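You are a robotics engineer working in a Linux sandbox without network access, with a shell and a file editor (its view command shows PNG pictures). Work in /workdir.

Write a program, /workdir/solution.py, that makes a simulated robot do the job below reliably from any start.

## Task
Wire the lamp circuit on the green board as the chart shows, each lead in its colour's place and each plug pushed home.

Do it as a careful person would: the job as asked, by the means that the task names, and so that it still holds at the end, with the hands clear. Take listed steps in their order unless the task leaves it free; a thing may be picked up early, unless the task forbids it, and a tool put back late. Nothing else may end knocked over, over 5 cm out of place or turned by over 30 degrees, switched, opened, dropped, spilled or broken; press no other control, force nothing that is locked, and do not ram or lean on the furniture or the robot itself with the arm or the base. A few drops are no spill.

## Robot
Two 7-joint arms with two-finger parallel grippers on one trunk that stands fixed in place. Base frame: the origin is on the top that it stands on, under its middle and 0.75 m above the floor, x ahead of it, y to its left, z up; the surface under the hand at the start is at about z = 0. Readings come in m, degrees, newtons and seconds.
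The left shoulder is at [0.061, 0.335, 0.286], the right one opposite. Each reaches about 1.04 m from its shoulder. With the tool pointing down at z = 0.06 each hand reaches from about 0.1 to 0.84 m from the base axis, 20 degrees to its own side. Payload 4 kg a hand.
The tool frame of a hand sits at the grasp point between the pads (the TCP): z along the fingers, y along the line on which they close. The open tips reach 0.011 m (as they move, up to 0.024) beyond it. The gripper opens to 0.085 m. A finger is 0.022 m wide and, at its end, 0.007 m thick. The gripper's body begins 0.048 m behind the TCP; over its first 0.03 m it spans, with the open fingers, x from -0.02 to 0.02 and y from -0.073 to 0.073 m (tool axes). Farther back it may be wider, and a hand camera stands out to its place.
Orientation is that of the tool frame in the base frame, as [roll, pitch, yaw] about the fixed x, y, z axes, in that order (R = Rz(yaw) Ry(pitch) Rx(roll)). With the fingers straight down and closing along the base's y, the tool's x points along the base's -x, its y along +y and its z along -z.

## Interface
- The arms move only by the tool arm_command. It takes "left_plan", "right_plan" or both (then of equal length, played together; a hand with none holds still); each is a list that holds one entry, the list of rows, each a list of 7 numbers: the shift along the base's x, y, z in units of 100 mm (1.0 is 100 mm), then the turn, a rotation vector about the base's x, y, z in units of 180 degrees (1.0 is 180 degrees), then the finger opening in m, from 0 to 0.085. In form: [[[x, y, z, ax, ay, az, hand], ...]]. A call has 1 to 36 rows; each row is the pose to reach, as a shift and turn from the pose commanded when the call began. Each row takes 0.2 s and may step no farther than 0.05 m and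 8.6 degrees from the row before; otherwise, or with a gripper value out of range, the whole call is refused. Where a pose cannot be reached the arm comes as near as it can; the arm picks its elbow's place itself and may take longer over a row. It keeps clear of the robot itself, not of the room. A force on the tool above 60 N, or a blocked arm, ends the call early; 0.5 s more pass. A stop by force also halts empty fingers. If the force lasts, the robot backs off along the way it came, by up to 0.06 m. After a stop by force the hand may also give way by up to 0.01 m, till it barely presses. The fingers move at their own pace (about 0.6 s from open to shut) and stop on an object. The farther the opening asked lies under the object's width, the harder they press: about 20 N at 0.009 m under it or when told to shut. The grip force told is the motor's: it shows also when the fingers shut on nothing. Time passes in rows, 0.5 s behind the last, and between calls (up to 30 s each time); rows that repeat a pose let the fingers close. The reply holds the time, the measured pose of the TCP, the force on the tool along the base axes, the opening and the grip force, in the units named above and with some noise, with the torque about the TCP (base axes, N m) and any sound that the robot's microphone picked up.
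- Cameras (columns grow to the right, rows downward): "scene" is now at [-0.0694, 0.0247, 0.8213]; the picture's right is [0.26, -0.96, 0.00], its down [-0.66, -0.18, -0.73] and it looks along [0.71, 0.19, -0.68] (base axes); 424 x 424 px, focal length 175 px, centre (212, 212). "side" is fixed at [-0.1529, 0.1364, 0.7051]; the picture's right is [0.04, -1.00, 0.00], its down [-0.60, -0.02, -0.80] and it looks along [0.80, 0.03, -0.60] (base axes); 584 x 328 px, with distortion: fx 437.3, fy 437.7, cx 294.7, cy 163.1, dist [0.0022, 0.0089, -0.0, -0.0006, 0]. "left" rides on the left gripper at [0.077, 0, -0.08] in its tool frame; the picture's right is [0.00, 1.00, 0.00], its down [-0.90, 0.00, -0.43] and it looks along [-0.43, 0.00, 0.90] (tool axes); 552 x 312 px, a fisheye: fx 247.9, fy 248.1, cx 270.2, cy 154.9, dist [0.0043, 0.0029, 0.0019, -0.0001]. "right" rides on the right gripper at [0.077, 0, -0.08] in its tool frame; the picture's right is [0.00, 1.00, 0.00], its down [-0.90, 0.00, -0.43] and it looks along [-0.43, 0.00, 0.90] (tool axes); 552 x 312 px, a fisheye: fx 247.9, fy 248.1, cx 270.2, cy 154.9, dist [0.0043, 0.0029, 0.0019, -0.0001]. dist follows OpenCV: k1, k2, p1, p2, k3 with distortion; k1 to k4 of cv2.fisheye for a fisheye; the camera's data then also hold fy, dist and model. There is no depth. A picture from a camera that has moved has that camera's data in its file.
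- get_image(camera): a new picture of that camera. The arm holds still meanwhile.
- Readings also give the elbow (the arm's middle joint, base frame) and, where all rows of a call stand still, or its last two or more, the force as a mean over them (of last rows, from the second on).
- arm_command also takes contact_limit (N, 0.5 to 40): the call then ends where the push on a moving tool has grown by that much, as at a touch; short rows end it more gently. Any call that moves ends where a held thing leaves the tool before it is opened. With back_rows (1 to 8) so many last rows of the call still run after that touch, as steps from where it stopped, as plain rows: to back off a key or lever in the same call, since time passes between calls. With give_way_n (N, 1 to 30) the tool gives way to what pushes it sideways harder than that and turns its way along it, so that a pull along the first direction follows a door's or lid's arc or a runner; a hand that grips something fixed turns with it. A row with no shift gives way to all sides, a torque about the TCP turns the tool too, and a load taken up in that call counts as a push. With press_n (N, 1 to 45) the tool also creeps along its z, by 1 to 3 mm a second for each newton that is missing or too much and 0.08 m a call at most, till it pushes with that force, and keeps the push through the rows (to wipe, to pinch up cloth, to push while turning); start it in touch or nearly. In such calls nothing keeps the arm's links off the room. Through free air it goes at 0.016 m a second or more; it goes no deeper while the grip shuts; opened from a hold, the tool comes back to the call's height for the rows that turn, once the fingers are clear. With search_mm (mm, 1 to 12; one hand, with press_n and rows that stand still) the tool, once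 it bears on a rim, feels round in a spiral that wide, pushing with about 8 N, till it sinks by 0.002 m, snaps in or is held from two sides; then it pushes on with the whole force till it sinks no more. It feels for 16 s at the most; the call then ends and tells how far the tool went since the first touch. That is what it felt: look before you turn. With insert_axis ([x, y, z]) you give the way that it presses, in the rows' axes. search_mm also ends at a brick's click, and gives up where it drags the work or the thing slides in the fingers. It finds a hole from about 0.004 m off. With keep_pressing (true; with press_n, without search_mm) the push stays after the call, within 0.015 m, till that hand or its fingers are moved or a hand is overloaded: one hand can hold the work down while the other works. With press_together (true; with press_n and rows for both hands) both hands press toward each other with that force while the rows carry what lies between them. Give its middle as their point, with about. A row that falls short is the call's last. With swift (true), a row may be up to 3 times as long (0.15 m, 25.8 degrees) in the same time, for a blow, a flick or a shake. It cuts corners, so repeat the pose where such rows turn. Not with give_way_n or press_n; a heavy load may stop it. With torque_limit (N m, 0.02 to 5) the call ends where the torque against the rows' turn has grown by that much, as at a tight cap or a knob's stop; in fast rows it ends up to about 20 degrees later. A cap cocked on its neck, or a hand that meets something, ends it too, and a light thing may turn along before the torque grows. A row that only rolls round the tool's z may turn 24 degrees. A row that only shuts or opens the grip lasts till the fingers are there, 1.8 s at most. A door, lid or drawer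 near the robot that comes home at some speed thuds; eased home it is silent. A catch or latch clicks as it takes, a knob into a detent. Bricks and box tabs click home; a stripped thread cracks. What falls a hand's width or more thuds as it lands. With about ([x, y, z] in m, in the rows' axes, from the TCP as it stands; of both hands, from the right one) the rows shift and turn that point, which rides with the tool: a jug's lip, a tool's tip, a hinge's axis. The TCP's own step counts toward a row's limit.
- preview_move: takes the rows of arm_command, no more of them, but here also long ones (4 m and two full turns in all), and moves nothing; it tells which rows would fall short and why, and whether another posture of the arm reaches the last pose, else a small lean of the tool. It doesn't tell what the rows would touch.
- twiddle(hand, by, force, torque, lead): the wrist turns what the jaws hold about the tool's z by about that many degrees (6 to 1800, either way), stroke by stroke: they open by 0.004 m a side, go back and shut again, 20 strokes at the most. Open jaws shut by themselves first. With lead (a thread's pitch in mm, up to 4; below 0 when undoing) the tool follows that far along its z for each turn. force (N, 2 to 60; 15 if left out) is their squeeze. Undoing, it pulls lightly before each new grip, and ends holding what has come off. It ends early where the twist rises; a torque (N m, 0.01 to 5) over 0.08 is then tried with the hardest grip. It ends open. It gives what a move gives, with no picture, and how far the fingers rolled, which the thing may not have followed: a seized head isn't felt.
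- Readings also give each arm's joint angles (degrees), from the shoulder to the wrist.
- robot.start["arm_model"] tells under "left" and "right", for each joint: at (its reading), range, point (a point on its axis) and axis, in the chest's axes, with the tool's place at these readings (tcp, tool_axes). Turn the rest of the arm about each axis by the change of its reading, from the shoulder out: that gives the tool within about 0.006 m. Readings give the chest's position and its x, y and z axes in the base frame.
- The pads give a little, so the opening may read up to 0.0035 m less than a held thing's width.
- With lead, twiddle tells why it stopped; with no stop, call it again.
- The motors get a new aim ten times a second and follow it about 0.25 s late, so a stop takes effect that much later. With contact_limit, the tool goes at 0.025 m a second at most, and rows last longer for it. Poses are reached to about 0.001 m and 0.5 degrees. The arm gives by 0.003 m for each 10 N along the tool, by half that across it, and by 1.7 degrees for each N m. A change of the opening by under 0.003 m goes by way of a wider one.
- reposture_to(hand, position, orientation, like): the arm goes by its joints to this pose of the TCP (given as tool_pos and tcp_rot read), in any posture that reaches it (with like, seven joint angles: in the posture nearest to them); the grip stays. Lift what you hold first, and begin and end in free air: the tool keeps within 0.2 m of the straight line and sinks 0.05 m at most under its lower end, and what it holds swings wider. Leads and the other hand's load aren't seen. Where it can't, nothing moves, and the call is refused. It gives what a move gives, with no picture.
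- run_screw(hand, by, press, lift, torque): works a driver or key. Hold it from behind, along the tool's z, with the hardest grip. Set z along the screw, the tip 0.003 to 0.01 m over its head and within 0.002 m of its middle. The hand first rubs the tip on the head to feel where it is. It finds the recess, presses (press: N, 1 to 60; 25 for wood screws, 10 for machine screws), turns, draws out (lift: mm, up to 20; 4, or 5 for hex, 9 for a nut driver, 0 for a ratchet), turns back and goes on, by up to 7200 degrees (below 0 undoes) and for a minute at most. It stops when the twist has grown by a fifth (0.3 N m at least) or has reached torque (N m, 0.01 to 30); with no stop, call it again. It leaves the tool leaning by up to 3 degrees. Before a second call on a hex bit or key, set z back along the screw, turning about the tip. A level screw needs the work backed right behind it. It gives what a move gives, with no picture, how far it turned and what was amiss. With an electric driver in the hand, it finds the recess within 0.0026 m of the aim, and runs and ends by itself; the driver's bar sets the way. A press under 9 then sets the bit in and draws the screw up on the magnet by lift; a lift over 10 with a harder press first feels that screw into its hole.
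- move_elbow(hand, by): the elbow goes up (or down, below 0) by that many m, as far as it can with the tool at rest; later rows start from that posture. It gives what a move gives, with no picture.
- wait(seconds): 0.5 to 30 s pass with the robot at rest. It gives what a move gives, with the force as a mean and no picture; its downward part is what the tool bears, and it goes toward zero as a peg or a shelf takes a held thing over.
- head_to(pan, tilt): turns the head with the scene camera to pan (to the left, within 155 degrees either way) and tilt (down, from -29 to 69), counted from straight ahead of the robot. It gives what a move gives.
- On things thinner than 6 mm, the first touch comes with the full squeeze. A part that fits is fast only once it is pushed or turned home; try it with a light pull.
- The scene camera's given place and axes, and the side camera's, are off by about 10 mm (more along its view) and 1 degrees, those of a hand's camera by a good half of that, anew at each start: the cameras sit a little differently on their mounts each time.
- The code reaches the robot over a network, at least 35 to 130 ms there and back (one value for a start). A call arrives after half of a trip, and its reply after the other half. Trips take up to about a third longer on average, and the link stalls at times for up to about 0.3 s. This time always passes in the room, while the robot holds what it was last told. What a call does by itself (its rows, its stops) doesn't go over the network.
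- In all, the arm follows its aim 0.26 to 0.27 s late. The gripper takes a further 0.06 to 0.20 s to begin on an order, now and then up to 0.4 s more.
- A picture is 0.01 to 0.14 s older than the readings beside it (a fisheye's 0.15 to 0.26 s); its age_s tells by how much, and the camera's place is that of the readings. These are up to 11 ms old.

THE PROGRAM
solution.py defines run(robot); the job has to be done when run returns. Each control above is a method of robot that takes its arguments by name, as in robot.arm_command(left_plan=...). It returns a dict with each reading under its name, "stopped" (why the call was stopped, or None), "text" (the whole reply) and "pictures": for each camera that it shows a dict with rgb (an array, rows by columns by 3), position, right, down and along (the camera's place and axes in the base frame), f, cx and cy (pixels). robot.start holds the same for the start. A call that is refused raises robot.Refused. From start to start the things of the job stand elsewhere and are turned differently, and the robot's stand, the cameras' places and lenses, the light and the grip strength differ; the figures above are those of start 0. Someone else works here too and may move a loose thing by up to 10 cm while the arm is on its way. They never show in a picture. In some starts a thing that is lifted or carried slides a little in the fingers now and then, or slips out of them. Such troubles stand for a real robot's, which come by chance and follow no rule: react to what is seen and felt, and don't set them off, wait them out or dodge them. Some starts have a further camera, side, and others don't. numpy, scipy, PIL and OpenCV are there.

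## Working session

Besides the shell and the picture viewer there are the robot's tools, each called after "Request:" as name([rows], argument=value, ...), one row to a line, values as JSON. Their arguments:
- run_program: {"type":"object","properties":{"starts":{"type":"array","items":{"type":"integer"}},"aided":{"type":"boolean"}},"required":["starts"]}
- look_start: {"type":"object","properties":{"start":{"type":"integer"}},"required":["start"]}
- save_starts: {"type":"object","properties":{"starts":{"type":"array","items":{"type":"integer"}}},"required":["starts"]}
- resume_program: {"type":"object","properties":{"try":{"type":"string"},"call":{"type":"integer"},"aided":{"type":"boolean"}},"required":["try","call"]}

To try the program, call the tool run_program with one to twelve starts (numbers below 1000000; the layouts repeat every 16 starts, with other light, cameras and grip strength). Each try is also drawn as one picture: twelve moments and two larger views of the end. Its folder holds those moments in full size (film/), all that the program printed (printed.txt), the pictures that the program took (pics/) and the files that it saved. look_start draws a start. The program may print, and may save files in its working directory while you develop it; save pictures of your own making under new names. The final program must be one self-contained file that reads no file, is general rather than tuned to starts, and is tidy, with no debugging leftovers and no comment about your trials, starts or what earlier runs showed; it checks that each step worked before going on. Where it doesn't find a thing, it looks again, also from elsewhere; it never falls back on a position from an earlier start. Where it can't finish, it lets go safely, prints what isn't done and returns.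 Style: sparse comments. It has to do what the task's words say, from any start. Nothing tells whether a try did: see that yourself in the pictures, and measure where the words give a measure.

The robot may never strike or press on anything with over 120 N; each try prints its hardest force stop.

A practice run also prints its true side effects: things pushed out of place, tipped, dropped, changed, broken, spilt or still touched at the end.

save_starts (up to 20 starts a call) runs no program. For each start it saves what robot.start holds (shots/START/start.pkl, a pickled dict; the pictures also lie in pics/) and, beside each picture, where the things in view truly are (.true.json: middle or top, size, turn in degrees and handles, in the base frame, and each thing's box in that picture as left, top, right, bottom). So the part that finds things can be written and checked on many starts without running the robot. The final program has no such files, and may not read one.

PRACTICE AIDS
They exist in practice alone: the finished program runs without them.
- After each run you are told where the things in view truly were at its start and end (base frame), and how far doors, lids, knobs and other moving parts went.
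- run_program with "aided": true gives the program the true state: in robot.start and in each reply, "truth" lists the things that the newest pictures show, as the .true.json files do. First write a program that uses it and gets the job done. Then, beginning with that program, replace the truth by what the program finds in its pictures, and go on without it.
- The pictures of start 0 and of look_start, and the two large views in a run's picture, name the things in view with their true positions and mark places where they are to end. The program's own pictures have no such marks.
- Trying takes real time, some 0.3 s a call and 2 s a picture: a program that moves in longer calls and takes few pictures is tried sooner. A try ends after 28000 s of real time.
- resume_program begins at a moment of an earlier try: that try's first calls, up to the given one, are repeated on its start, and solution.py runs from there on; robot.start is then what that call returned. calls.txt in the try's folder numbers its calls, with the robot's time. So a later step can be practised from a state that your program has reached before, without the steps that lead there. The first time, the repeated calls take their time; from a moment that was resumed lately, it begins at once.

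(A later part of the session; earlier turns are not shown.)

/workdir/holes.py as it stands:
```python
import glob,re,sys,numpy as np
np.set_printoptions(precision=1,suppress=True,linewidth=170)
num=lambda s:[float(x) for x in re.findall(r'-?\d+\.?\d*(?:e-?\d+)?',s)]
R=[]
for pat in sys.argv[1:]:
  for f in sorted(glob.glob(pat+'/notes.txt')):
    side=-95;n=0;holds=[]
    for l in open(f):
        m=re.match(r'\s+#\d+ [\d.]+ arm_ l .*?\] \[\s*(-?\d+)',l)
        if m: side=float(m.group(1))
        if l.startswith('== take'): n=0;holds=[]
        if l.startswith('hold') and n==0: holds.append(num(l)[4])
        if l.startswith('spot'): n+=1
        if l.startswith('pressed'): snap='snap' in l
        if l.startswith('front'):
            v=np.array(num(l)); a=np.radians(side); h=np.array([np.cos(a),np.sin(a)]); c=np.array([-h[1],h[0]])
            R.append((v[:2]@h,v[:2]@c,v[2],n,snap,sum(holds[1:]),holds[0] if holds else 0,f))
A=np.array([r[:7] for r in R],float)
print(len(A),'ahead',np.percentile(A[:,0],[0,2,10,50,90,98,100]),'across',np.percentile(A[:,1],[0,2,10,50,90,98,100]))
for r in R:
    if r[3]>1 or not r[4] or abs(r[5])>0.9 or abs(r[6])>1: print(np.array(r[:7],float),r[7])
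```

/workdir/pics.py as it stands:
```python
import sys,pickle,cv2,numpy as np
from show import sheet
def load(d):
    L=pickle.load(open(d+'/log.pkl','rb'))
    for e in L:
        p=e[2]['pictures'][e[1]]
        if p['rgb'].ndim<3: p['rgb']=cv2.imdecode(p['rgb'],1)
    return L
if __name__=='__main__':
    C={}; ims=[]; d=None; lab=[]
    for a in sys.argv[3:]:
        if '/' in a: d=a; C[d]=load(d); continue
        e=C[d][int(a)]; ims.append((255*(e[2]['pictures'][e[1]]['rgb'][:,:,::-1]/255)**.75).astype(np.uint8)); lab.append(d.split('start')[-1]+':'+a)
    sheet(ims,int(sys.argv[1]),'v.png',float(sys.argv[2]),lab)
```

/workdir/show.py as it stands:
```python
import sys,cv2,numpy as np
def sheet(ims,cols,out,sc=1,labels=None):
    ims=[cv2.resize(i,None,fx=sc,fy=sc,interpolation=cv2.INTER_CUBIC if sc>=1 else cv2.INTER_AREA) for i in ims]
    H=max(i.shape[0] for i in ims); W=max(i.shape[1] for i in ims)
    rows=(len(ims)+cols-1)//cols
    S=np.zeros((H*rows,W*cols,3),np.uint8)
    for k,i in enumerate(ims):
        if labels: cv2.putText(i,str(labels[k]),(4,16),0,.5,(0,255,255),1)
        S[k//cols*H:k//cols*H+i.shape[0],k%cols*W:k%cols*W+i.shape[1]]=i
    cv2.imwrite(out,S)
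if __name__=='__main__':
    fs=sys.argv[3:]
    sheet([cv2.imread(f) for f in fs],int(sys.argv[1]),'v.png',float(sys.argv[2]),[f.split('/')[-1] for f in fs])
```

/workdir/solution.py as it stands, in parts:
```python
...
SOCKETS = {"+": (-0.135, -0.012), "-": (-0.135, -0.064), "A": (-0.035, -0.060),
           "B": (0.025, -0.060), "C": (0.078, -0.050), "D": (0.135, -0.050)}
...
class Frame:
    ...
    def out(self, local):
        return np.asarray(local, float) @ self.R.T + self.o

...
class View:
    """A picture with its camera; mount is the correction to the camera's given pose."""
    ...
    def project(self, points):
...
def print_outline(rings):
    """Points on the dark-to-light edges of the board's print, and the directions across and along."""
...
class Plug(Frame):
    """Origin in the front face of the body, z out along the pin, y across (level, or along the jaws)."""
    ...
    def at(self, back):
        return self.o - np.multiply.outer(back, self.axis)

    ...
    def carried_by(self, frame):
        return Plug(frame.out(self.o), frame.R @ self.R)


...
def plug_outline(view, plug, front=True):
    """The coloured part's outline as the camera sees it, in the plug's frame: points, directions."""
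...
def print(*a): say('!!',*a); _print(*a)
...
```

View /workdir/v2.png

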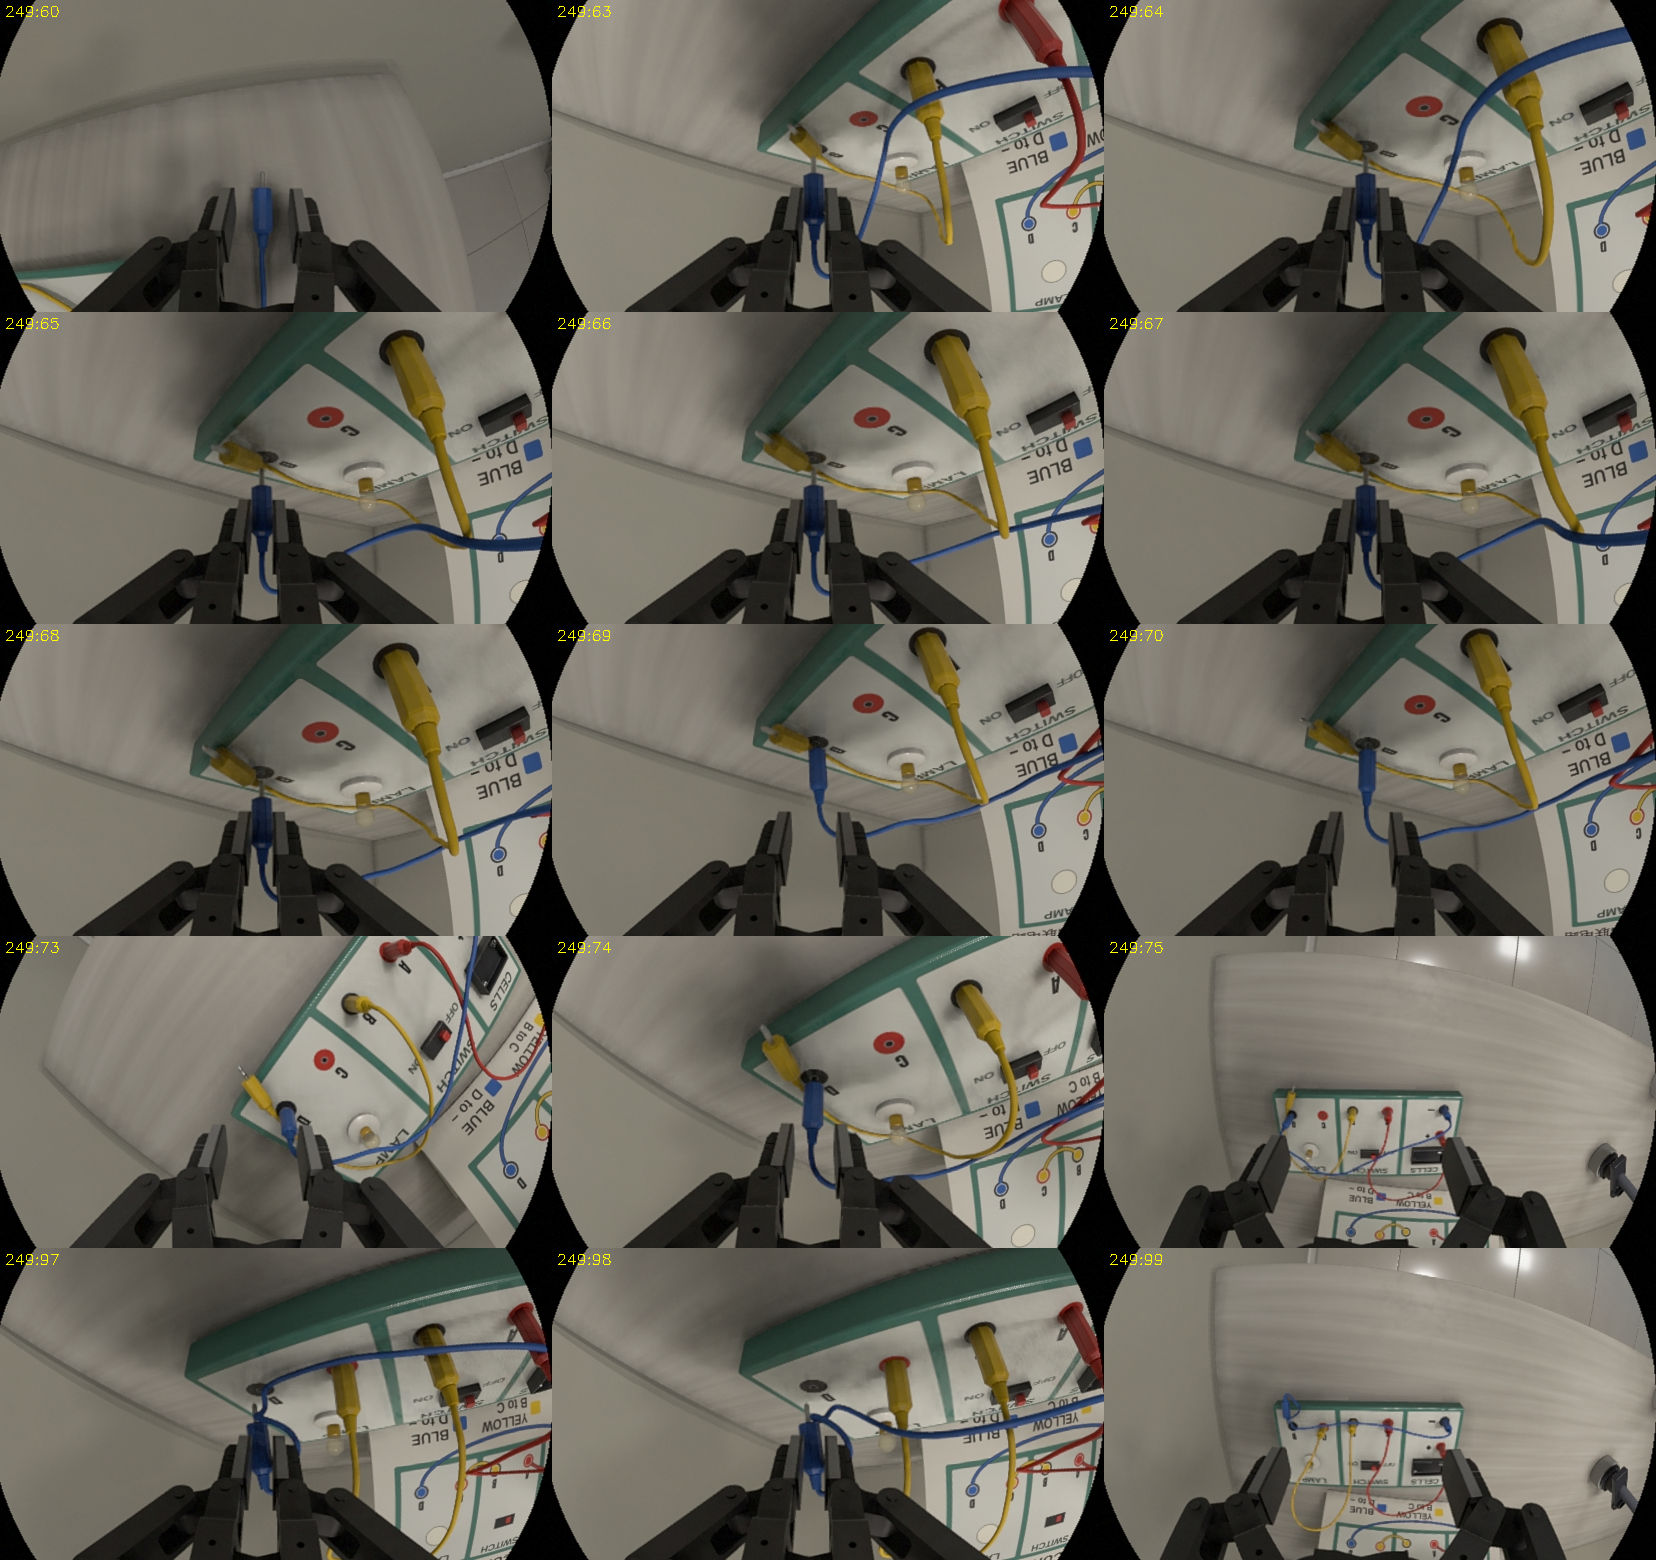

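View /workdir/v.png

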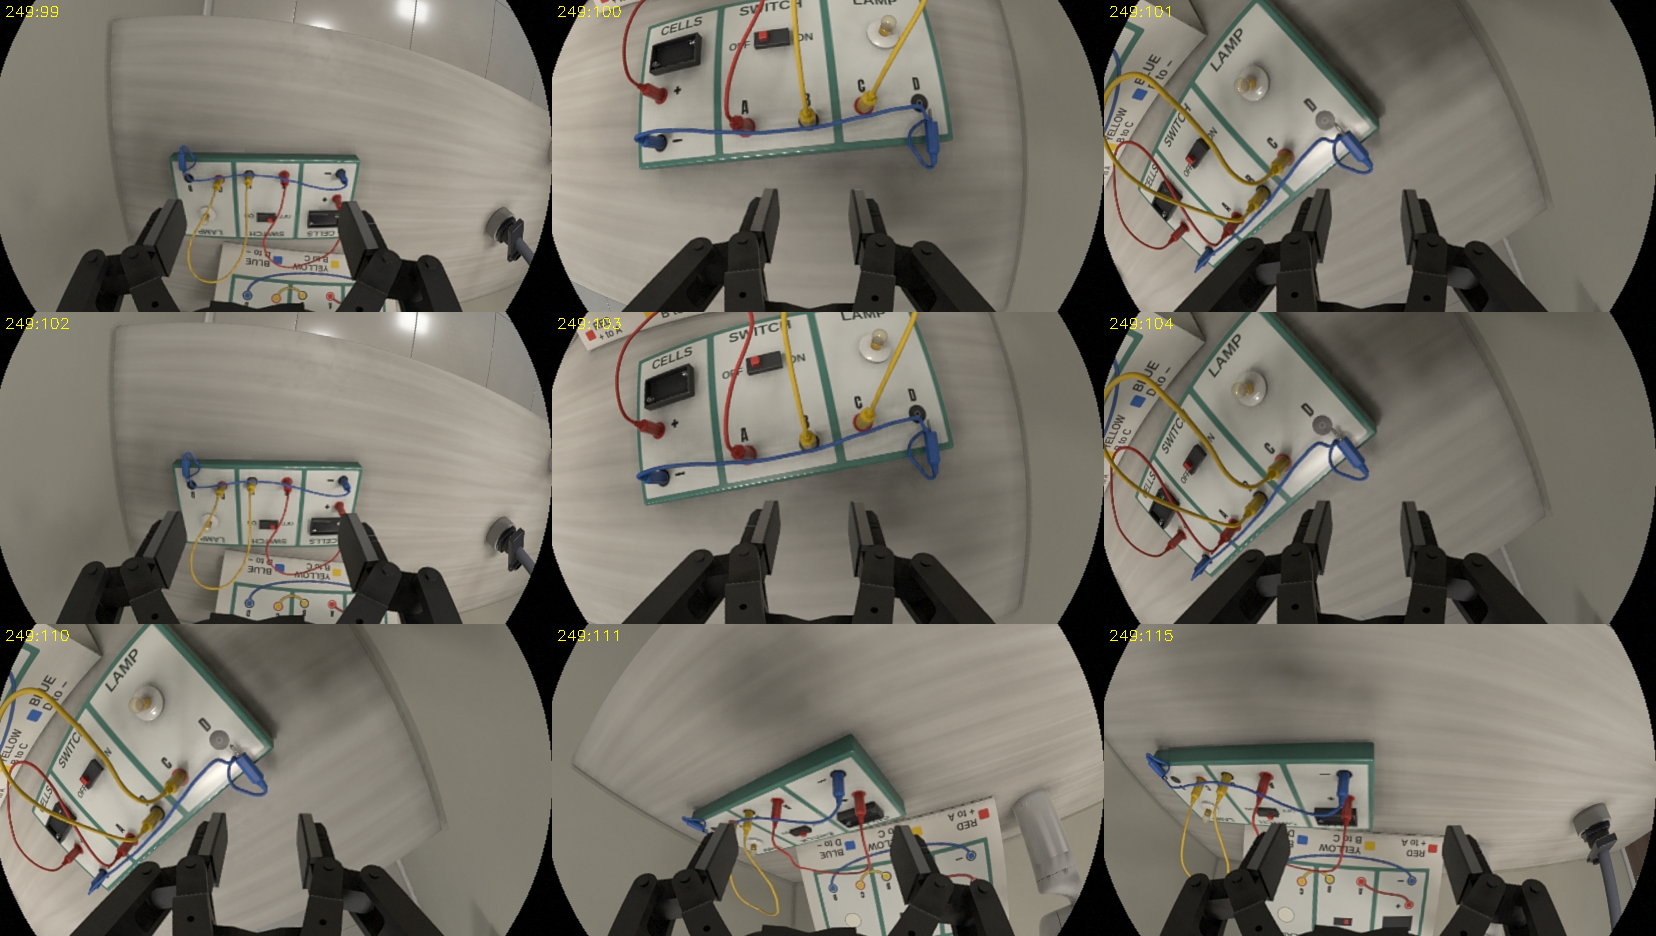

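```bash
cd /workdir && cat > fg.py <<'E'
import sys,numpy as np,cv2
from pics import load
from show import sheet
import solution as S
from scipy.spatial.transform import Rotation as Rot
ims=[];lab=[]
for d in sys.argv[1:]:
    L=load(d)
    offs=[]
    for k,(n,cam,r,sn) in enumerate(L):
        if cam!='left' or not sn: continue
        v=S.View(r['pictures'][cam],sn['mount'])
        R=Rot.from_euler('xyz',r['left_tcp_rot'],degrees=True).as_matrix()
        off=v.given.o-(np.array(r['left_tool_pos'])+R@S.CAMERA_AT)
        rot=Rot.from_matrix(R.T@v.given.R).as_rotvec()
        offs.append(np.r_[off*1e3,R.T@off*1e3,np.degrees(rot)])
    offs=np.array(offs)
    print(d,'mount',(sn['mount']*1e3).round(1),'\n  world mean',offs[:,:3].mean(0).round(1),'sd',offs[:,:3].std(0).round(1),'tool mean',offs[:,3:6].mean(0).round(1),'sd',offs[:,3:6].std(0).round(1),'rot',offs[:,6:].mean(0).round(2),offs[:,6:].std(0).round(2))
    k=next(k for k,e in enumerate(L) if k>5 and abs(e[2]['left_grip_width']-0.03)<0.002)
    n,cam,r,sn=L[k]
    v=S.View(r['pictures'][cam],sn['mount'])
    R=Rot.from_euler('xyz',r['left_tcp_rot'],degrees=True).as_matrix()
    tool=S.Frame(v.given.o-R@S.CAMERA_AT,R)
    h=r['left_grip_width']/2
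    im=(255*(r['pictures'][cam]['rgb'][:,:,::-1]/255)**.55).astype(np.uint8)
    x0,y0,Z=200,150,4
    im=cv2.resize(im[y0:y0+130,x0:x0+140],None,fx=Z,fy=Z,interpolation=cv2.INTER_CUBIC)
    for s in (-1,1):
        P=np.array([(0.011,s*h,0.0244),(-0.011,s*h,0.0244),(-0.011,s*h,-0.013),(0.011,s*h,-0.013),(0.011,s*h,0.0244),(0.011,s*(h+0.007),0.0244)])
        uv=(v.project(tool.out(P))-[x0,y0]+0.5)*Z-0.5
        for p in uv: cv2.circle(im,tuple(np.round(p).astype(int)),2,(0,0,255),-1)
    ims.append(im);lab.append(d[-3:]+' z%.1f'%(sn['mount'][2]*1e3))
sheet(ims,3,'v.png',1,lab)
E
python3 fg.py runs/041_start249 runs/041_start243 runs/038_start215 runs/038_start218 runs/038_start221 runs/038_start208
```

```text
runs/041_start249 mount [  3.4  -1.8 -20.2  -2.7   9.3 -13. ] 
  world mean [-1.1  2.6 -4.9] sd [1.6 3.2 1.8] tool mean [-3.3  0.3  6.1] sd [0.5 0.4 0.2] rot [-19.97 -19.95  88.35] [0.04 0.06 0.03]
runs/041_start243 mount [ -5.7  -5.4  -0.8 -13.3  -8.1   3.6] 
  world mean [-0.4  0.6  0.4] sd [0.2 0.2 0.2] tool mean [-0.4  0.2 -0. ] sd [0.5 0.4 0.3] rot [-19.96 -19.97  88.38] [0.05 0.05 0.03]
runs/038_start215 mount [ -6.3  -9.4 -13.6  -1.1   1.   -8. ] 
  world mean [-0.3  0.6  0.2] sd [0.2 0.2 0.2] tool mean [-0.4  0.1  0.1] sd [0.5 0.4 0.2] rot [-19.95 -20.    88.36] [0.04 0.08 0.05]
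runs/038_start218 mount [ 0.3  0.8 -2.9  1.2 -0.9  0.3] 
  world mean [-0.1 -0.4  0.2] sd [0.2 0.2 0.2] tool mean [ 0.1  0.1 -0.2] sd [0.3 0.3 0.3] rot [-20.01 -19.98  88.4 ] [0.04 0.04 0.03]
runs/038_start221 mount [ 3.9 -9.3 -2.5  3.6 -2.6  4.7] 
  world mean [0.2 0.6 0.2] sd [0.2 0.2 0.2] tool mean [-0.2 -0.2  0. ] sd [0.5 0.3 0.3] rot [-19.97 -20.    88.44] [0.06 0.05 0.03]
runs/038_start208 mount [ -2.5  -4.2   5.9 -13.3   1.   10.7] 
  world mean [ 0.2 -0.5  0.4] sd [0.2 0.2 0.2] tool mean [ 0.2 -0.  -0.3] sd [0.4 0.4 0.4] rot [-19.99 -19.99  88.37] [0.04 0.04 0.03]
```

View /workdir/v.png

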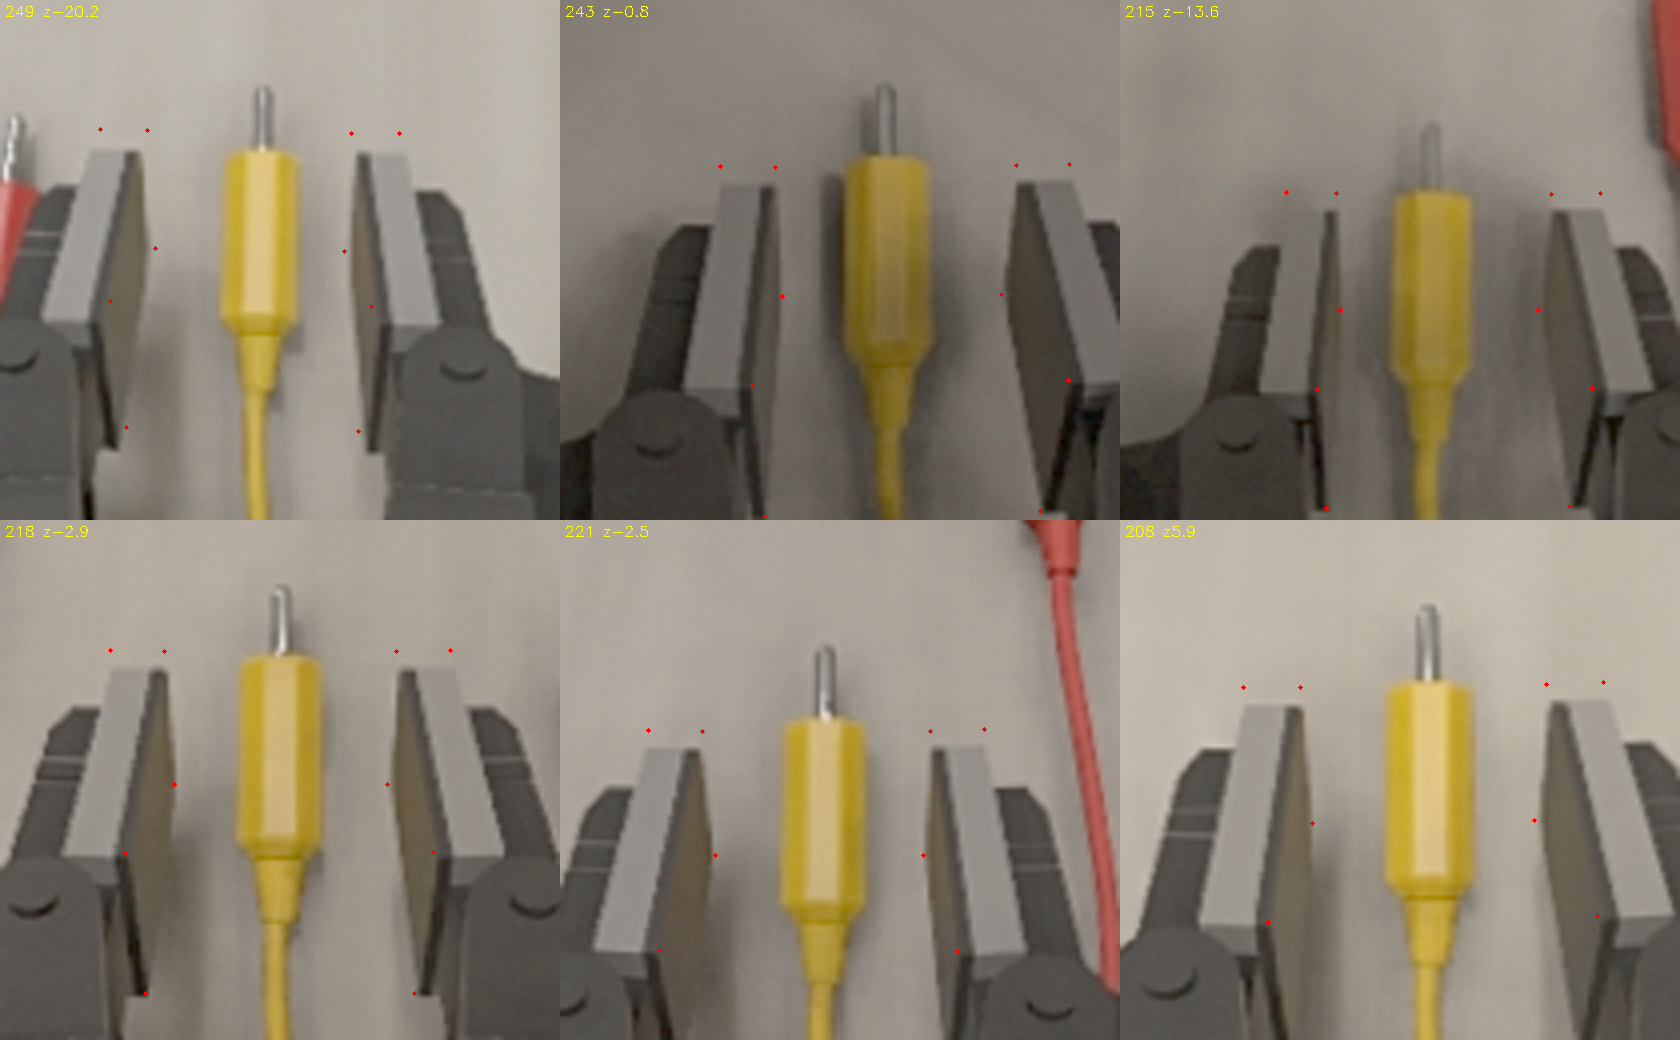

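```bash
cd /workdir && cat > cm.py <<'E'
import sys,glob,json,pickle,re,numpy as np,os
from scipy.spatial.transform import Rotation as Rot
np.set_printoptions(precision=1,suppress=True,linewidth=170)
AT=np.array([0.077,0,-0.0802])
rows=[]
for f in sorted(glob.glob('shots/*/start.pkl')):
    s=pickle.load(open(f,'rb'))
    for h in('left','right'):
        R=Rot.from_euler('xyz',s[h+'_tcp_rot'],degrees=True).as_matrix()
        t=(R.T@(np.array(s['pictures'][h]['position'])-s[h+'_tool_pos'])-AT)*1e3
        rows.append(t)
        if np.linalg.norm(t)>1.5: print(f,h,t)
rows=np.array(rows); print(len(rows),np.median(rows,0),np.percentile(abs(rows),90,0))
seen=set()
for d in sorted(glob.glob('runs/0[1-4]*_start*'),reverse=True):
    st=d.split('start')[-1]
    if st in seen or not os.path.exists(d+'/log.pkl'): continue
    try: L=pickle.load(open(d+'/log.pkl','rb'))
    except Exception as e: continue
    L=[e for e in L if e[1]=='left' and len(e)>3 and e[3]]
    if len(L)<20: continue
    seen.add(st)
    A=[];b=[]
    for n,cam,r,sn in L:
        R=Rot.from_euler('xyz',r['left_tcp_rot'],degrees=True).as_matrix()
        A.append(np.hstack([np.eye(3),R])); b.append(np.array(r['pictures'][cam]['position'])-r['left_tool_pos']-R@AT)
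    A=np.vstack(A);b=np.concatenate(b)*1e3
    x=np.linalg.lstsq(A,b,rcond=None)[0]
    print(st.rjust(5),'world',x[:3],'tool',x[3:],'res %.2f'%(A@x-b).std(),'mount',L[-1][3]['mount'][:3]*1e3, '<<<' if np.linalg.norm(x[3:])>0.7 else '')
E
python3 cm.py
```

```text
shots/100/start.pkl right [-0.9 -0.8  1.9]
122 [-0.1 -0.1 -0.1] [0.9 0.8 0.4]
  249 world [-0.5  0.2  0.5] tool [-3.1  0.   6.5] res 0.17 mount [  3.4  -1.8 -20.2] <<<
  243 world [-0.4  0.4  0.6] tool [-0.1  0.1  0.3] res 0.15 mount [-5.7 -5.4 -0.8] 
  233 world [-0.2  0.6  0.6] tool [-0.1 -0.   0.3] res 0.14 mount [-2.4 -1.2  6.1] 
  226 world [ 0.6 -0.1  0.5] tool [-0.1  0.   0.3] res 0.15 mount [-1.1  1.7 -2.3] 
  222 world [-0.4 -0.5  0.5] tool [-0.1 -0.   0.3] res 0.16 mount [-4.4 -1.6  7.3] 
  221 world [0.2 0.5 0.5] tool [-0.1 -0.   0.3] res 0.16 mount [ 3.9 -9.3 -2.5] 
  220 world [-0.1  0.7  0.5] tool [-0.   0.   0.2] res 0.18 mount [ 0.3 -1.8 -2.4] 
  219 world [0.5 0.4 0.7] tool [-0.1 -0.   0.3] res 0.17 mount [ 3.7 -2.6  0.6] 
  218 world [-0.  -0.5  0.4] tool [-0.1  0.   0.2] res 0.16 mount [ 0.3  0.8 -2.9] 
  216 world [ 0.7 -0.   0.6] tool [-0.1  0.   0.3] res 0.16 mount [-1.1 -6.3  1.4] 
  215 world [-0.3  0.4  0.5] tool [-0.1 -0.   0.4] res 0.16 mount [ -6.3  -9.4 -13.6] 
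  213 world [-0.5  0.2  0.5] tool [-0.1 -0.   0.3] res 0.16 mount [-4.4 -0.2 -1.8] 
  209 world [ 0.1 -0.4  0.4] tool [-0.1 -0.   0.3] res 0.16 mount [ 5.5 -2.3  3.7] 
  208 world [ 0.2 -0.6  0.6] tool [-0.1 -0.   0.3] res 0.18 mount [-2.5 -4.2  5.9] 
  187 world [-0.  -0.6  0.5] tool [-0.1 -0.   0.3] res 0.16 mount [-4.1 -0.8 -6.1] 
  207 world [-0.1 -0.5  0.4] tool [-0.1  0.   0.3] res 0.16 mount [ -4.1   0.6 -11.4] 
  194 world [-0.7  0.2  0.6] tool [ 0.  -0.   0.2] res 0.17 mount [-1.   3.  -3.7] 
  191 world [-0.1  0.6  0.6] tool [ 1.7 -0.   1.1] res 0.15 mount [-1.3  8.7  4.6] <<<
  188 world [ 0.1 -0.6  0.6] tool [-0.1 -0.   0.3] res 0.18 mount [-0.1  2.6 -6.6] 
  186 world [ 0.  -0.5  0.4] tool [-0.1 -0.   0.3] res 0.17 mount [ 0.6 -2.3  0.5] 
  185 world [ 0.5 -0.3  0.5] tool [-0.1 -0.   0.3] res 0.17 mount [6.6 2.5 3.3] 
  184 world [-0.   0.4  0.3] tool [-0.1 -0.   0.2] res 0.15 mount [-1.1  0.3 -7.6] 
  182 world [-0.5  0.4  0.5] tool [-0.1  0.   0.3] res 0.16 mount [ 1.  -1.6 -4.1] 
  180 world [-0.3 -0.4  0.5] tool [-0.1 -0.   0.3] res 0.17 mount [-1.8  1.6 -0.8] 
  179 world [-0.3 -0.5  0.5] tool [-0.1  0.   0.3] res 0.17 mount [ 3.7  0.5 14.3] 
  178 world [-0.2  0.4  0.4] tool [-0.1 -0.   0.3] res 0.16 mount [-7.6 -2.2  4.8] 
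  171 world [0.4 0.2 0.4] tool [-0.1 -0.   0.3] res 0.15 mount [-6.5  1.   6. ] 
  174 world [-0.4 -0.3  0.5] tool [-0.1  0.   0.3] res 0.16 mount [3.5 0.4 0.1] 
  173 world [-0.3  0.4  0.5] tool [-0.1 -0.   0.3] res 0.16 mount [-2.5  1.8  2.5] 
  172 world [-0.7  0.   0.6] tool [-0.  -0.   0.3] res 0.15 mount [-1.2  0.6  3.3] 
  170 world [ 0.5 -0.5  0.5] tool [-0.1 -0.   0.3] res 0.16 mount [-0.2  2.2  7.2] 
  169 world [-0.4 -0.4  0.5] tool [-0.1 -0.   0.2] res 0.15 mount [-2.8  2.2  6. ] 
  168 world [ 0.4 -0.5  0.6] tool [0.4 0.  0.5] res 0.14 mount [ 3.5  7.5 -0. ] 
  167 world [0.2 0.6 0.5] tool [-0.  -0.   0.2] res 0.15 mount [ 3.5  2.1 -2.8] 
  165 world [ 0.2 -0.6  0.5] tool [-0.1 -0.   0.3] res 0.16 mount [3.3 3.8 0.6] 
  163 world [0.2 0.6 0.6] tool [-0.1  0.   0.2] res 0.16 mount [-0.6 -6.6  4.1] 
  161 world [0.4 0.2 0.4] tool [-0.1  0.   0.2] res 0.15 mount [-2.7  3.6 -1.9] 
  160 world [-0.4 -0.2  0.4] tool [-0.1 -0.   0.3] res 0.16 mount [5.2 4.5 4.6] 
 1779 world [ 0.4 -0.2  0.4] tool [-0.1 -0.   0.3] res 0.16 mount [ 2.1 -4.4 -4.2] 
 1763 world [-0.7 -0.2  0.5] tool [-0.  -0.1  0.2] res 0.14 mount [  0.1  -0.1 -11.3] 
 1747 world [0.6 0.2 0.6] tool [-0.  -0.   0.3] res 0.16 mount [ 6.5 -3.5 -1.8] 
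 1731 world [0.3 0.3 0.6] tool [-0.2  0.   0.3] res 0.15 mount [-1.  -2.8  5.1] 
 1715 world [-0.4 -0.4  0.3] tool [-0.   0.1  0.1] res 0.15 mount [-3.  -0.6  6.1] 
 1699 world [-0.5  0.2  0.5] tool [-0.   0.1  0.3] res 0.14 mount [-0.2  1.2 -1.2] 
 1683 world [-0.3 -0.3  0.5] tool [-0.1  0.1  0.4] res 0.16 mount [-0.5 -0.6 -1.8] 
 1667 world [-0.  -0.4  0.4] tool [-0.1 -0.   0.3] res 0.16 mount [  1.8  -3.9 -10.7] 
 1651 world [-0.3  0.5  0.5] tool [-0.1 -0.   0.2] res 0.16 mount [ 1.7 -2.9 11.2] 
 1635 world [0.4 0.5 0.5] tool [-0.  -0.   0.4] res 0.16 mount [ 5.8 -0.4 -7.3] 
 1619 world [-0.2  0.5  0.5] tool [-0.1 -0.1  0.4] res 0.15 mount [ 0.6 -0.3 11.5] 
 1603 world [-0.5 -0.   0.4] tool [-0.  -0.   0.2] res 0.17 mount [-5.5 -2.7  0.8] 
   58 world [0.3 0.4 0.5] tool [-0.5 -0.   1.1] res 0.16 mount [ -1.7  -4.6 -13.8] <<<
   56 world [ 0.4 -0.4  0.5] tool [-0.  -0.   0.3] res 0.16 mount [7.2 0.3 0.3] 
   54 world [-0.1  0.6  0.6] tool [-0.1 -0.   0.3] res 0.16 mount [-0.4 -4.6 16.5] 
   53 world [-0.3  0.3  0.3] tool [-0.1  0.   0.3] res 0.15 mount [ 0.  -1.  -4.5] 
   51 world [-0.7 -0.2  0.6] tool [-0.1 -0.   0.3] res 0.18 mount [ 1.5 -3.9  7.7] 
   50 world [-0.2  0.7  0.5] tool [-0.1  0.   0.2] res 0.16 mount [-2.   2.1  1.4] 
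   49 world [ 0.2 -0.4  0.4] tool [-0.1  0.   0.3] res 0.15 mount [-2.1 -2.  -0.2] 
   48 world [-0.2 -0.6  0.6] tool [-0.1 -0.   0.3] res 0.16 mount [ 1.8 -2.  -3.3] 
   47 world [ 0.1 -0.5  0.4] tool [-0.1  0.   0.3] res 0.16 mount [3.8 1.6 7.4] 
   46 world [ 0.6 -0.3  0.6] tool [-0.1 -0.   0.3] res 0.16 mount [-2.1  0.8 -4. ] 
   45 world [-0.1 -0.5  0.5] tool [-0.1 -0.   0.3] res 0.15 mount [-6.  -3.   2.7] 
   44 world [0.3 0.4 0.5] tool [-0.1  0.   0.3] res 0.15 mount [ 0.5 -5.   7.9] 
    9 world [-0.5  0.3  0.5] tool [-0.1 -0.   0.3] res 0.17 mount [-2.5 -1.1 10.9] 
   13 world [-0.6  0.4  0.6] tool [-0.1 -0.   0.2] res 0.17 mount [2.6 5.6 3. ] 
    0 world [-0.5  0.4  0.5] tool [-0.  -0.   0.3] res 0.16 mount [ 2.5 -0.8  1.5] 
    8 world [ 0.7 -0.1  0.6] tool [-0.1 -0.   0.2] res 0.16 mount [-0.5  3.3 -2.8] 
   36 world [0.3 0.4 0.5] tool [-0.1 -0.   0.3] res 0.16 mount [ 8.1  2.4 -4. ] 
    2 world [ 0.6 -0.1  0.6] tool [-0.  -0.   0.3] res 0.16 mount [-1.7  6.5 -2.4] 
  101 world [-0.3 -0.4  0.4] tool [-0.1  0.   0.3] res 0.16 mount [ 6.9  2.7 -5.6] 
   43 world [ 0.5 -0.3  0.6] tool [-0.1 -0.   0.3] res 0.16 mount [4.4 0.1 6.7] 
   41 world [-0.6  0.1  0.6] tool [-0.1 -0.   0.3] res 0.18 mount [-2.9  5.2 -3.4] 
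   40 world [0.1 0.5 0.4] tool [-0.1  0.   0.3] res 0.14 mount [ 1.  -5.3 -0.8] 
   39 world [0.6 0.1 0.6] tool [-0.  -0.   0.3] res 0.16 mount [-0.   6.4  9.8] 
   37 world [ 0.4 -0.2  0.3] tool [-0.1  0.   0.2] res 0.15 mount [-1.6  0.8 -1.5] 
   35 world [-0.1  0.4  0.5] tool [-0.1  0.   0.3] res 0.16 mount [  0.6  -1.  -10.1] 
   34 world [-0.5  0.   0.5] tool [-0.1  0.   0.3] res 0.18 mount [ 0.4 -0.6  3.1] 
   33 world [-0.  -0.7  0.6] tool [-0.1  0.   0.2] res 0.16 mount [-7.6 -5.  13.2] 
   32 world [-0.4  0.2  0.3] tool [-0.1 -0.   0.2] res 0.16 mount [-0.2 -1.5  2.2] 
   27 world [0.1 0.4 0.4] tool [-0.1 -0.   0.3] res 0.16 mount [ 8.6  1.8 11.2] 
   31 world [0.3 0.3 0.4] tool [-0.1 -0.   0.3] res 0.17 mount [ 0.8 -0.9 -3.5] 
   30 world [-0.6 -0.3  0.6] tool [-0.1 -0.   0.3] res 0.17 mount [ 2.1 -0.4 -5.8] 
   29 world [ 0.2 -0.5  0.4] tool [-0.1  0.   0.3] res 0.17 mount [-5.4  5.6  1.8] 
   28 world [-0.4 -0.   0.4] tool [-0.1  0.1  0.2] res 0.15 mount [ 2.3 -2.7  7.1] 
   26 world [ 0.2 -0.6  0.6] tool [-0.1  0.   0.2] res 0.16 mount [-3.7 -3.  -3. ] 
   22 world [ 0.4 -0.2  0.4] tool [-0.1  0.   0.3] res 0.14 mount [ 3.2 -3.8 -2.8] 
    5 world [-0.3  0.4  0.4] tool [-0.   0.   0.3] res 0.16 mount [ 2.3  0.5 -4.1] 
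    4 world [ 0.5 -0.1  0.5] tool [-0.1  0.   0.3] res 0.16 mount [9.1 0.2 1. ] 
    3 world [-0.3 -0.5  0.5] tool [-0.1 -0.   0.3] res 0.19 mount [-1.2 -0.6 -1.5] 
    1 world [-0.2  0.6  0.6] tool [-0.1  0.   0.3] res 0.17 mount [-2.2  0.  -3.2] 
```

```bash
cd /workdir && awk '/== take blue.*to -/,0' runs/041_start243/notes.txt | grep -v -e '^elbow' -e '^across' -e 'arm_' | cut -c1-160 | head -90; python3 -c "
import solution as S, numpy as np
print((np.array(S.POKES)*1e3).round(1).tolist())"; python3 holes.py 'runs/03[168]*' | head -40
```

```text
== take blue [-0.196 -0.128 -0.026] to - 
   #168 pic left 52
  seen blue 1.0 [-0.195 -0.127 -0.026] -175 
   #170 pic left 53
measured 1.0 0.83 [0.416  0.1619 0.0075] 0.2211 [([0.415, 0.162, 0.006], 90), ([0.565, 0.465, 0.045], 0)]
grasp (0.8, array([0.4246, 0.1766, 0.0258]), (-120.51760468900353, 45.0), 0.023) False 
   #174 pic left 54
again [-1.098   0.2788 -0.0039] 1.0 
   #179 pic left 55
hold 0.91 1.0 [-0.    0.17  0.11] [0.4198 0.169  0.0358] 0.002 [([0.421, 0.17, 0.036], 90), ([0.565, 0.464, 0.045], 0)]
   #181 pic left 56
hold 0.95 0.57 [-0.    0.68 -0.85] [0.3989 0.189  0.1238] 87.6931 [([0.399, 0.188, 0.123], 1), ([0.565, 0.464, 0.045], 0)]
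board [0.4399 0.3928 0.032 ] 50.305 0.8117 
aim 0.81 -0.32 
   #183 pic left 57
hold 0.97 0.61 [ 0.01 -0.13 -0.26] [0.4012 0.2126 0.0806] 87.4704 [([0.402, 0.212, 0.08], 1), ([0.565, 0.464, 0.045], 0)]
board [0.4402 0.3927 0.032 ] 50.2495 0.6821 
aim -0.17 -0.27 
   #185 pic left 58
hold 0.96 0.57 [0.   0.54 0.09] [0.403  0.2468 0.0653] 86.7792 [([0.404, 0.246, 0.065], 1), ([0.565, 0.464, 0.045], 0)]
board [0.4397 0.3932 0.032 ] 50.2908 0.6389 
aim 0.36 -0.75 
spot -0.5 0.0 
poke [0.11 0.16 0.42] [-0.9  0.   0.4] 
poke [0.01 0.06 0.32] [-0.1  0.8  1.4] 
   #190 pic left 59
hold 0.98 0.54 [-0.01 -0.25  0.11] [0.4046 0.2467 0.067 ] 86.8592 [([0.405, 0.246, 0.067], 0), ([0.565, 0.464, 0.045], 0)]
spot -1.8 -0.8 
poke [ 0.09 -0.21  0.09] [-0.5 -0.2  0.8] 
poke [-0.19 -0.11 -0.11] [-1.2  0.2  1.2] 
   #195 pic left 60
hold 0.95 0.57 [-0.    0.05 -0.02] [0.404  0.2496 0.0653] 87.0132 [([0.405, 0.248, 0.065], 0), ([0.565, 0.464, 0.045], 0)]
spot -1.8 0.8 
poke [ 0.85 -0.09  0.61] [-0.6  0.2  1.6] 
poke [ 0.28 -0.15  0.58] [1.2 0.5 0.9] 
   #200 pic left 61
hold 0.97 0.57 [0.   0.05 1.31] [0.4056 0.2496 0.0658] 86.7681 [([0.406, 0.249, 0.067], 1), ([0.565, 0.464, 0.045], 0)]
spot -3.1 0.0 
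poke [ 0.32  0.26 -0.66] [-0.3  0.1  1.2] 
poke [ 0.26  0.25 -0.66] [0.2 0.5 0.8] 
   #205 pic left 62
hold 0.95 0.61 [0.   0.14 0.  ] [0.4043 0.2511 0.0661] 86.7995 [([0.405, 0.25, 0.067], 1), ([0.565, 0.464, 0.045], 0)]
spot 0.8 -0.8 
poke [ 0.17 -0.21 -0.28] [-0.4  0.1  1.7] 
poke [ 0.06 -0.29 -0.32] [0.  0.  1.4] 
   #210 pic left 63
hold 0.98 0.59 [ 0.    0.07 -1.22] [0.4035 0.2474 0.0663] 86.7487 [([0.404, 0.246, 0.066], 1), ([0.565, 0.464, 0.045], 0)]
spot 0.8 0.8 
poke [-0.25  0.11  0.94] [ 0.4 -0.2  0.6] 
poke [-0.25  0.04  1.  ] [1.  0.2 0.6] 
   #215 pic left 64
hold 0.98 0.57 [-0.   -0.12  0.09] [0.4044 0.2479 0.066 ] 86.7055 [([0.405, 0.247, 0.066], 1), ([0.565, 0.464, 0.045], 0)]
spot 2.1 0.0 
poke [0.11 0.16 0.61] [-0.5  0.2  1.1] 
poke [0.01 0.06 0.61] [-0.6  0.1  0.1] 
   #220 pic left 65
hold 0.97 0.65 [ 0.   -0.01 -0.31] [0.4041 0.2453 0.0674] 86.6149 [([0.405, 0.244, 0.067], 1), ([0.565, 0.464, 0.045], 0)]
spot -5.7 0.0 
poke [-0.07 -0.21  0.91] [-0.4 -0.9  0.7] 
poke [ 0.23 -0.21  0.91] [-0.6  0.4  0.6] 
   #225 pic left 66
hold 0.96 0.61 [ 0.   -0.12  1.44] [0.4045 0.2522 0.0655] 87.0792 [([0.405, 0.251, 0.066], 1), ([0.565, 0.464, 0.045], 0)]
spot -4.4 -0.8 
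poke [ 0.64  0.31 -0.84] [ 0.5 -1.2  1.3] 
poke [ 0.14  0.01 -0.94] [ 0.5 -0.6  2. ] 
   #230 pic left 67
hold 0.95 0.61 [0.   0.18 0.06] [0.4039 0.2518 0.0658] 86.5182 [([0.405, 0.251, 0.067], 1), ([0.565, 0.464, 0.045], 0)]
spot -4.4 0.8 
poke [-0.27 -0.14 -0.29] [-0.3 -0.3  0.6] 
poke [-0.45 -0.23 -0.28] [0.2 0.6 0.1] 
   #235 pic left 68
hold 0.95 0.63 [-0.   -0.26 -1.46] [0.4052 0.2531 0.0678] 87.0794 [([0.406, 0.252, 0.067], 1), ([0.565, 0.464, 0.045], 0)]
spot 4.7 0.0 
poke [-0.43 -0.48  1.05] [-0.9  0.7  0.7] 
poke [-0.55  0.02  1.04] [-0.6 -0.5  0.9] 
   #240 pic left 69
hold 0.96 0.61 [-0.   -0.03  0.27] [0.4031 0.2437 0.0673] 87.1004 [([0.404, 0.243, 0.067], 1), ([0.565, 0.464, 0.045], 0)]
spot -0.5 -1.5 
poke [ 0.33  0.46 -2.76] [-0.21  1.14  1.43] 
pressed [0.1 0.9 2. ] snap 
front [-1.2798  1.044   0.4718] 
   #246 pic left 70
board [0.4398 0.3927 0.032 ] 50.2637 0.6451 
aim -0.06 -0.25 
close look 
stands - 0.94 0.63 [ 0.2 -0.   0.4] [([0.403, 0.248, 0.045], 0), ([0.565, 0.464, 0.045], 0)]
   #249 pic left 71
board [0.4399 0.3933 0.032 ] 50.3508 0.8488 
stands C 0.41 0.46 [ 0.1  0.  -0.2] [([0.502, 0.373, 0.045], 0), ([0.528, 0.421, 0.045], 0)]
stands + 0.48 0.79 [-0.  -0.   5.3] [([0.363, 0.281, 0.045], 0), ([0.464, 0.327, 0.045], 0)]
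[[-0.5, 0.0], [-1.8, -0.8], [-1.8, 0.8], [-3.1, 0.0], [0.8, -0.8], [0.8, 0.8], [2.1, 0.0], [-5.7, 0.0], [-4.4, -0.8], [-4.4, 0.8], [4.7, 0.0], [-0.5, -1.5], [-0.5, 1.5], [3.4, -0.8], [3.4, 0.8], [-8.3, 0.0], [7.3, 0.0], [-7.0, -0.8], [-7.0, 0.8], [-3.1, -1.5], [-3.1, 1.5], [6.0, -0.8], [6.0, 0.8], [2.1, -1.5], [2.1, 1.5]]
216 ahead [-3.6 -3.1 -2.1 -0.9 -0.   0.4  1.1] across [-1.7 -0.9 -0.6  0.1  0.8  1.1  1.7]
[-2.4 -0.4  0.7  2.   1.   1.7 -0.1] runs/031_start160/notes.txt
[-0.9 -0.4  1.   1.   1.  -1.   0.8] runs/031_start161/notes.txt
[-2.1 -0.2  0.2  2.   1.   0.  -0.7] runs/031_start163/notes.txt
[-3.5  0.4  5.2  4.   0.   2.8 -0.1] runs/031_start165/notes.txt
[ 0.4 -0.2  1.   5.   1.  -0.2  0.2] runs/031_start165/notes.txt
[-0.  -1.   2.1  5.   1.  -1.   0.6] runs/031_start165/notes.txt
[-1.8  0.8  1.   2.   1.  -0.9 -0.6] runs/031_start167/notes.txt
[-2.7  1.1  0.7  2.   1.  -0.3 -0. ] runs/031_start167/notes.txt
[-3.6  0.4  0.7  4.   1.   2.4 -0.2] runs/031_start168/notes.txt
[-1.5  0.8  1.4  1.   1.  -1.2 -0. ] runs/031_start168/notes.txt
[ 0.9 -0.8  1.2  5.   1.  -0.7 -0.3] runs/031_start170/notes.txt
[-0.8 -0.4  2.9  1.   0.  -0.6  0.3] runs/031_start171/notes.txt
[-0.2  0.2  0.9  2.   1.  -0.3 -0.5] runs/031_start171/notes.txt
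[ 0.2 -0.8  1.1  1.   1.  -1.   0.3] runs/031_start171/notes.txt
[ 0.6 -0.2  0.1  5.   1.  -0.4  0.2] runs/031_start171/notes.txt
[-1.3  0.1  0.6  1.   1.  -1.  -0. ] runs/031_start172/notes.txt
[-2.  -0.   0.7  1.   1.   1.   0.2] runs/031_start173/notes.txt
[-0.3 -0.6  1.4  1.   1.  -1.1  0.2] runs/031_start173/notes.txt
[-3.2  1.   0.9  4.   1.   0.2 -0.3] runs/031_start174/notes.txt
[-0.2  0.6  1.2  1.   1.  -0.9 -0.2] runs/031_start174/notes.txt
[-2.5 -0.9  4.9  2.   0.   4.2  1.4] runs/031_start174/notes.txt
[ 1.1 -0.2  1.   5.   1.  -0.3  0.1] runs/036_start178/notes.txt
[-0.6 -0.5  0.6  5.   1.   0.1  0.7] runs/036_start178/notes.txt
[-1.3 -1.7  1.4 12.   1.  -0.6 -0.1] runs/036_start178/notes.txt
[-2.1  0.5  0.1  4.   1.   1.4  0.2] runs/036_start179/notes.txt
[-2.4  0.   1.1  3.   1.  -0.7  0.1] runs/036_start180/notes.txt
[-1.4 -0.1  0.8  1.   1.   2.1 -0.4] runs/036_start180/notes.txt
[-0.2  1.6  1.   1.   1.  -1.3 -0.2] runs/036_start182/notes.txt
[-1.3  0.7  1.2  1.   1.  -1.3  0.1] runs/036_start184/notes.txt
[-2.2 -0.   0.8  4.   1.  -0.4 -0. ] runs/036_start185/notes.txt
[-3.1  0.4  0.1  3.   1.   0.2 -0. ] runs/036_start186/notes.txt
[-2.5 -0.4  0.2  2.   1.   0.2  0.2] runs/036_start186/notes.txt
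[-2.5 -0.1  0.5  2.   1.   0.2  0. ] runs/036_start187/notes.txt
[-2.6  0.4  0.1  2.   1.   0.1  0.3] runs/036_start187/notes.txt
[-1.4 -0.3  0.1  2.   1.   0.3 -0.1] runs/036_start187/notes.txt
[-2.9 -0.5  1.3  2.   1.  -0.9 -0. ] runs/036_start187/notes.txt
[-0.9 -0.7  1.3  1.   1.  -1.6  0.3] runs/036_start188/notes.txt
[-1.1 -0.5  2.   2.   1.  -4.8  0.5] runs/036_start191/notes.txt
[ 0.1  0.5  1.4  1.   1.  -1.2  0.4] runs/036_start194/notes.txt
```

```bash
cd /workdir && cat > ov2.py <<'E'
import sys,numpy as np,cv2
from pics import load
from show import sheet
import solution as S
from scipy.spatial.transform import Rotation as Rot
ims=[];lab=[]
for a in sys.argv[1:]:
    if '/' in a: d=a; L=load(d); continue
    k=int(a); n,cam,r,sn=L[k]; nx=L[k+1][3]
    v=S.View(r['pictures'][cam],sn['mount'])
    R=Rot.from_euler('xyz',r['left_tcp_rot'],degrees=True).as_matrix()
    tool=S.Frame(v.given.o-R@S.CAMERA_AT,R)
    board=S.Frame(*nx['board']); plug=S.Plug(*nx['held']).carried_by(tool)
    im=(255*(r['pictures'][cam]['rgb'][:,:,::-1]/255)**.5).astype(np.uint8)
    c=v.project(plug.at(-0.004)).astype(int)
    x0,y0,Z=c[0]-45,c[1]-50,6
    im=cv2.resize(im[y0:y0+120,x0:x0+90],None,fx=Z,fy=Z,interpolation=cv2.INTER_CUBIC)
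    P=np.vstack([board.out(S.print_outline(True)[0]),board.out([[*p,0] for p in S.SOCKETS.values()]),plug.out(S.plug_outline(v,plug)[0]),plug.at(-np.linspace(0,.014,5))])
    for p in (v.project(P)-[x0,y0]+0.5)*Z-0.5: cv2.circle(im,tuple(np.round(p).astype(int)),2,(0,0,255),-1)
    ims.append(im);lab.append(d[-3:]+':'+a)
sheet(ims,3,'v.png',1,lab)
E
python3 ov2.py runs/041_start243 57 58 59 62 68 69
```

```text
Traceback (most recent call last):
  File "/workdir/ov2.py", line 13, in <module>
    board=S.Frame(*nx['board']); plug=S.Plug(*nx['held']).carried_by(tool)
                                      ~~~~~~^^^^^^^^^^^^^
TypeError: solution.Plug() argument after * must be an iterable, not NoneType
```

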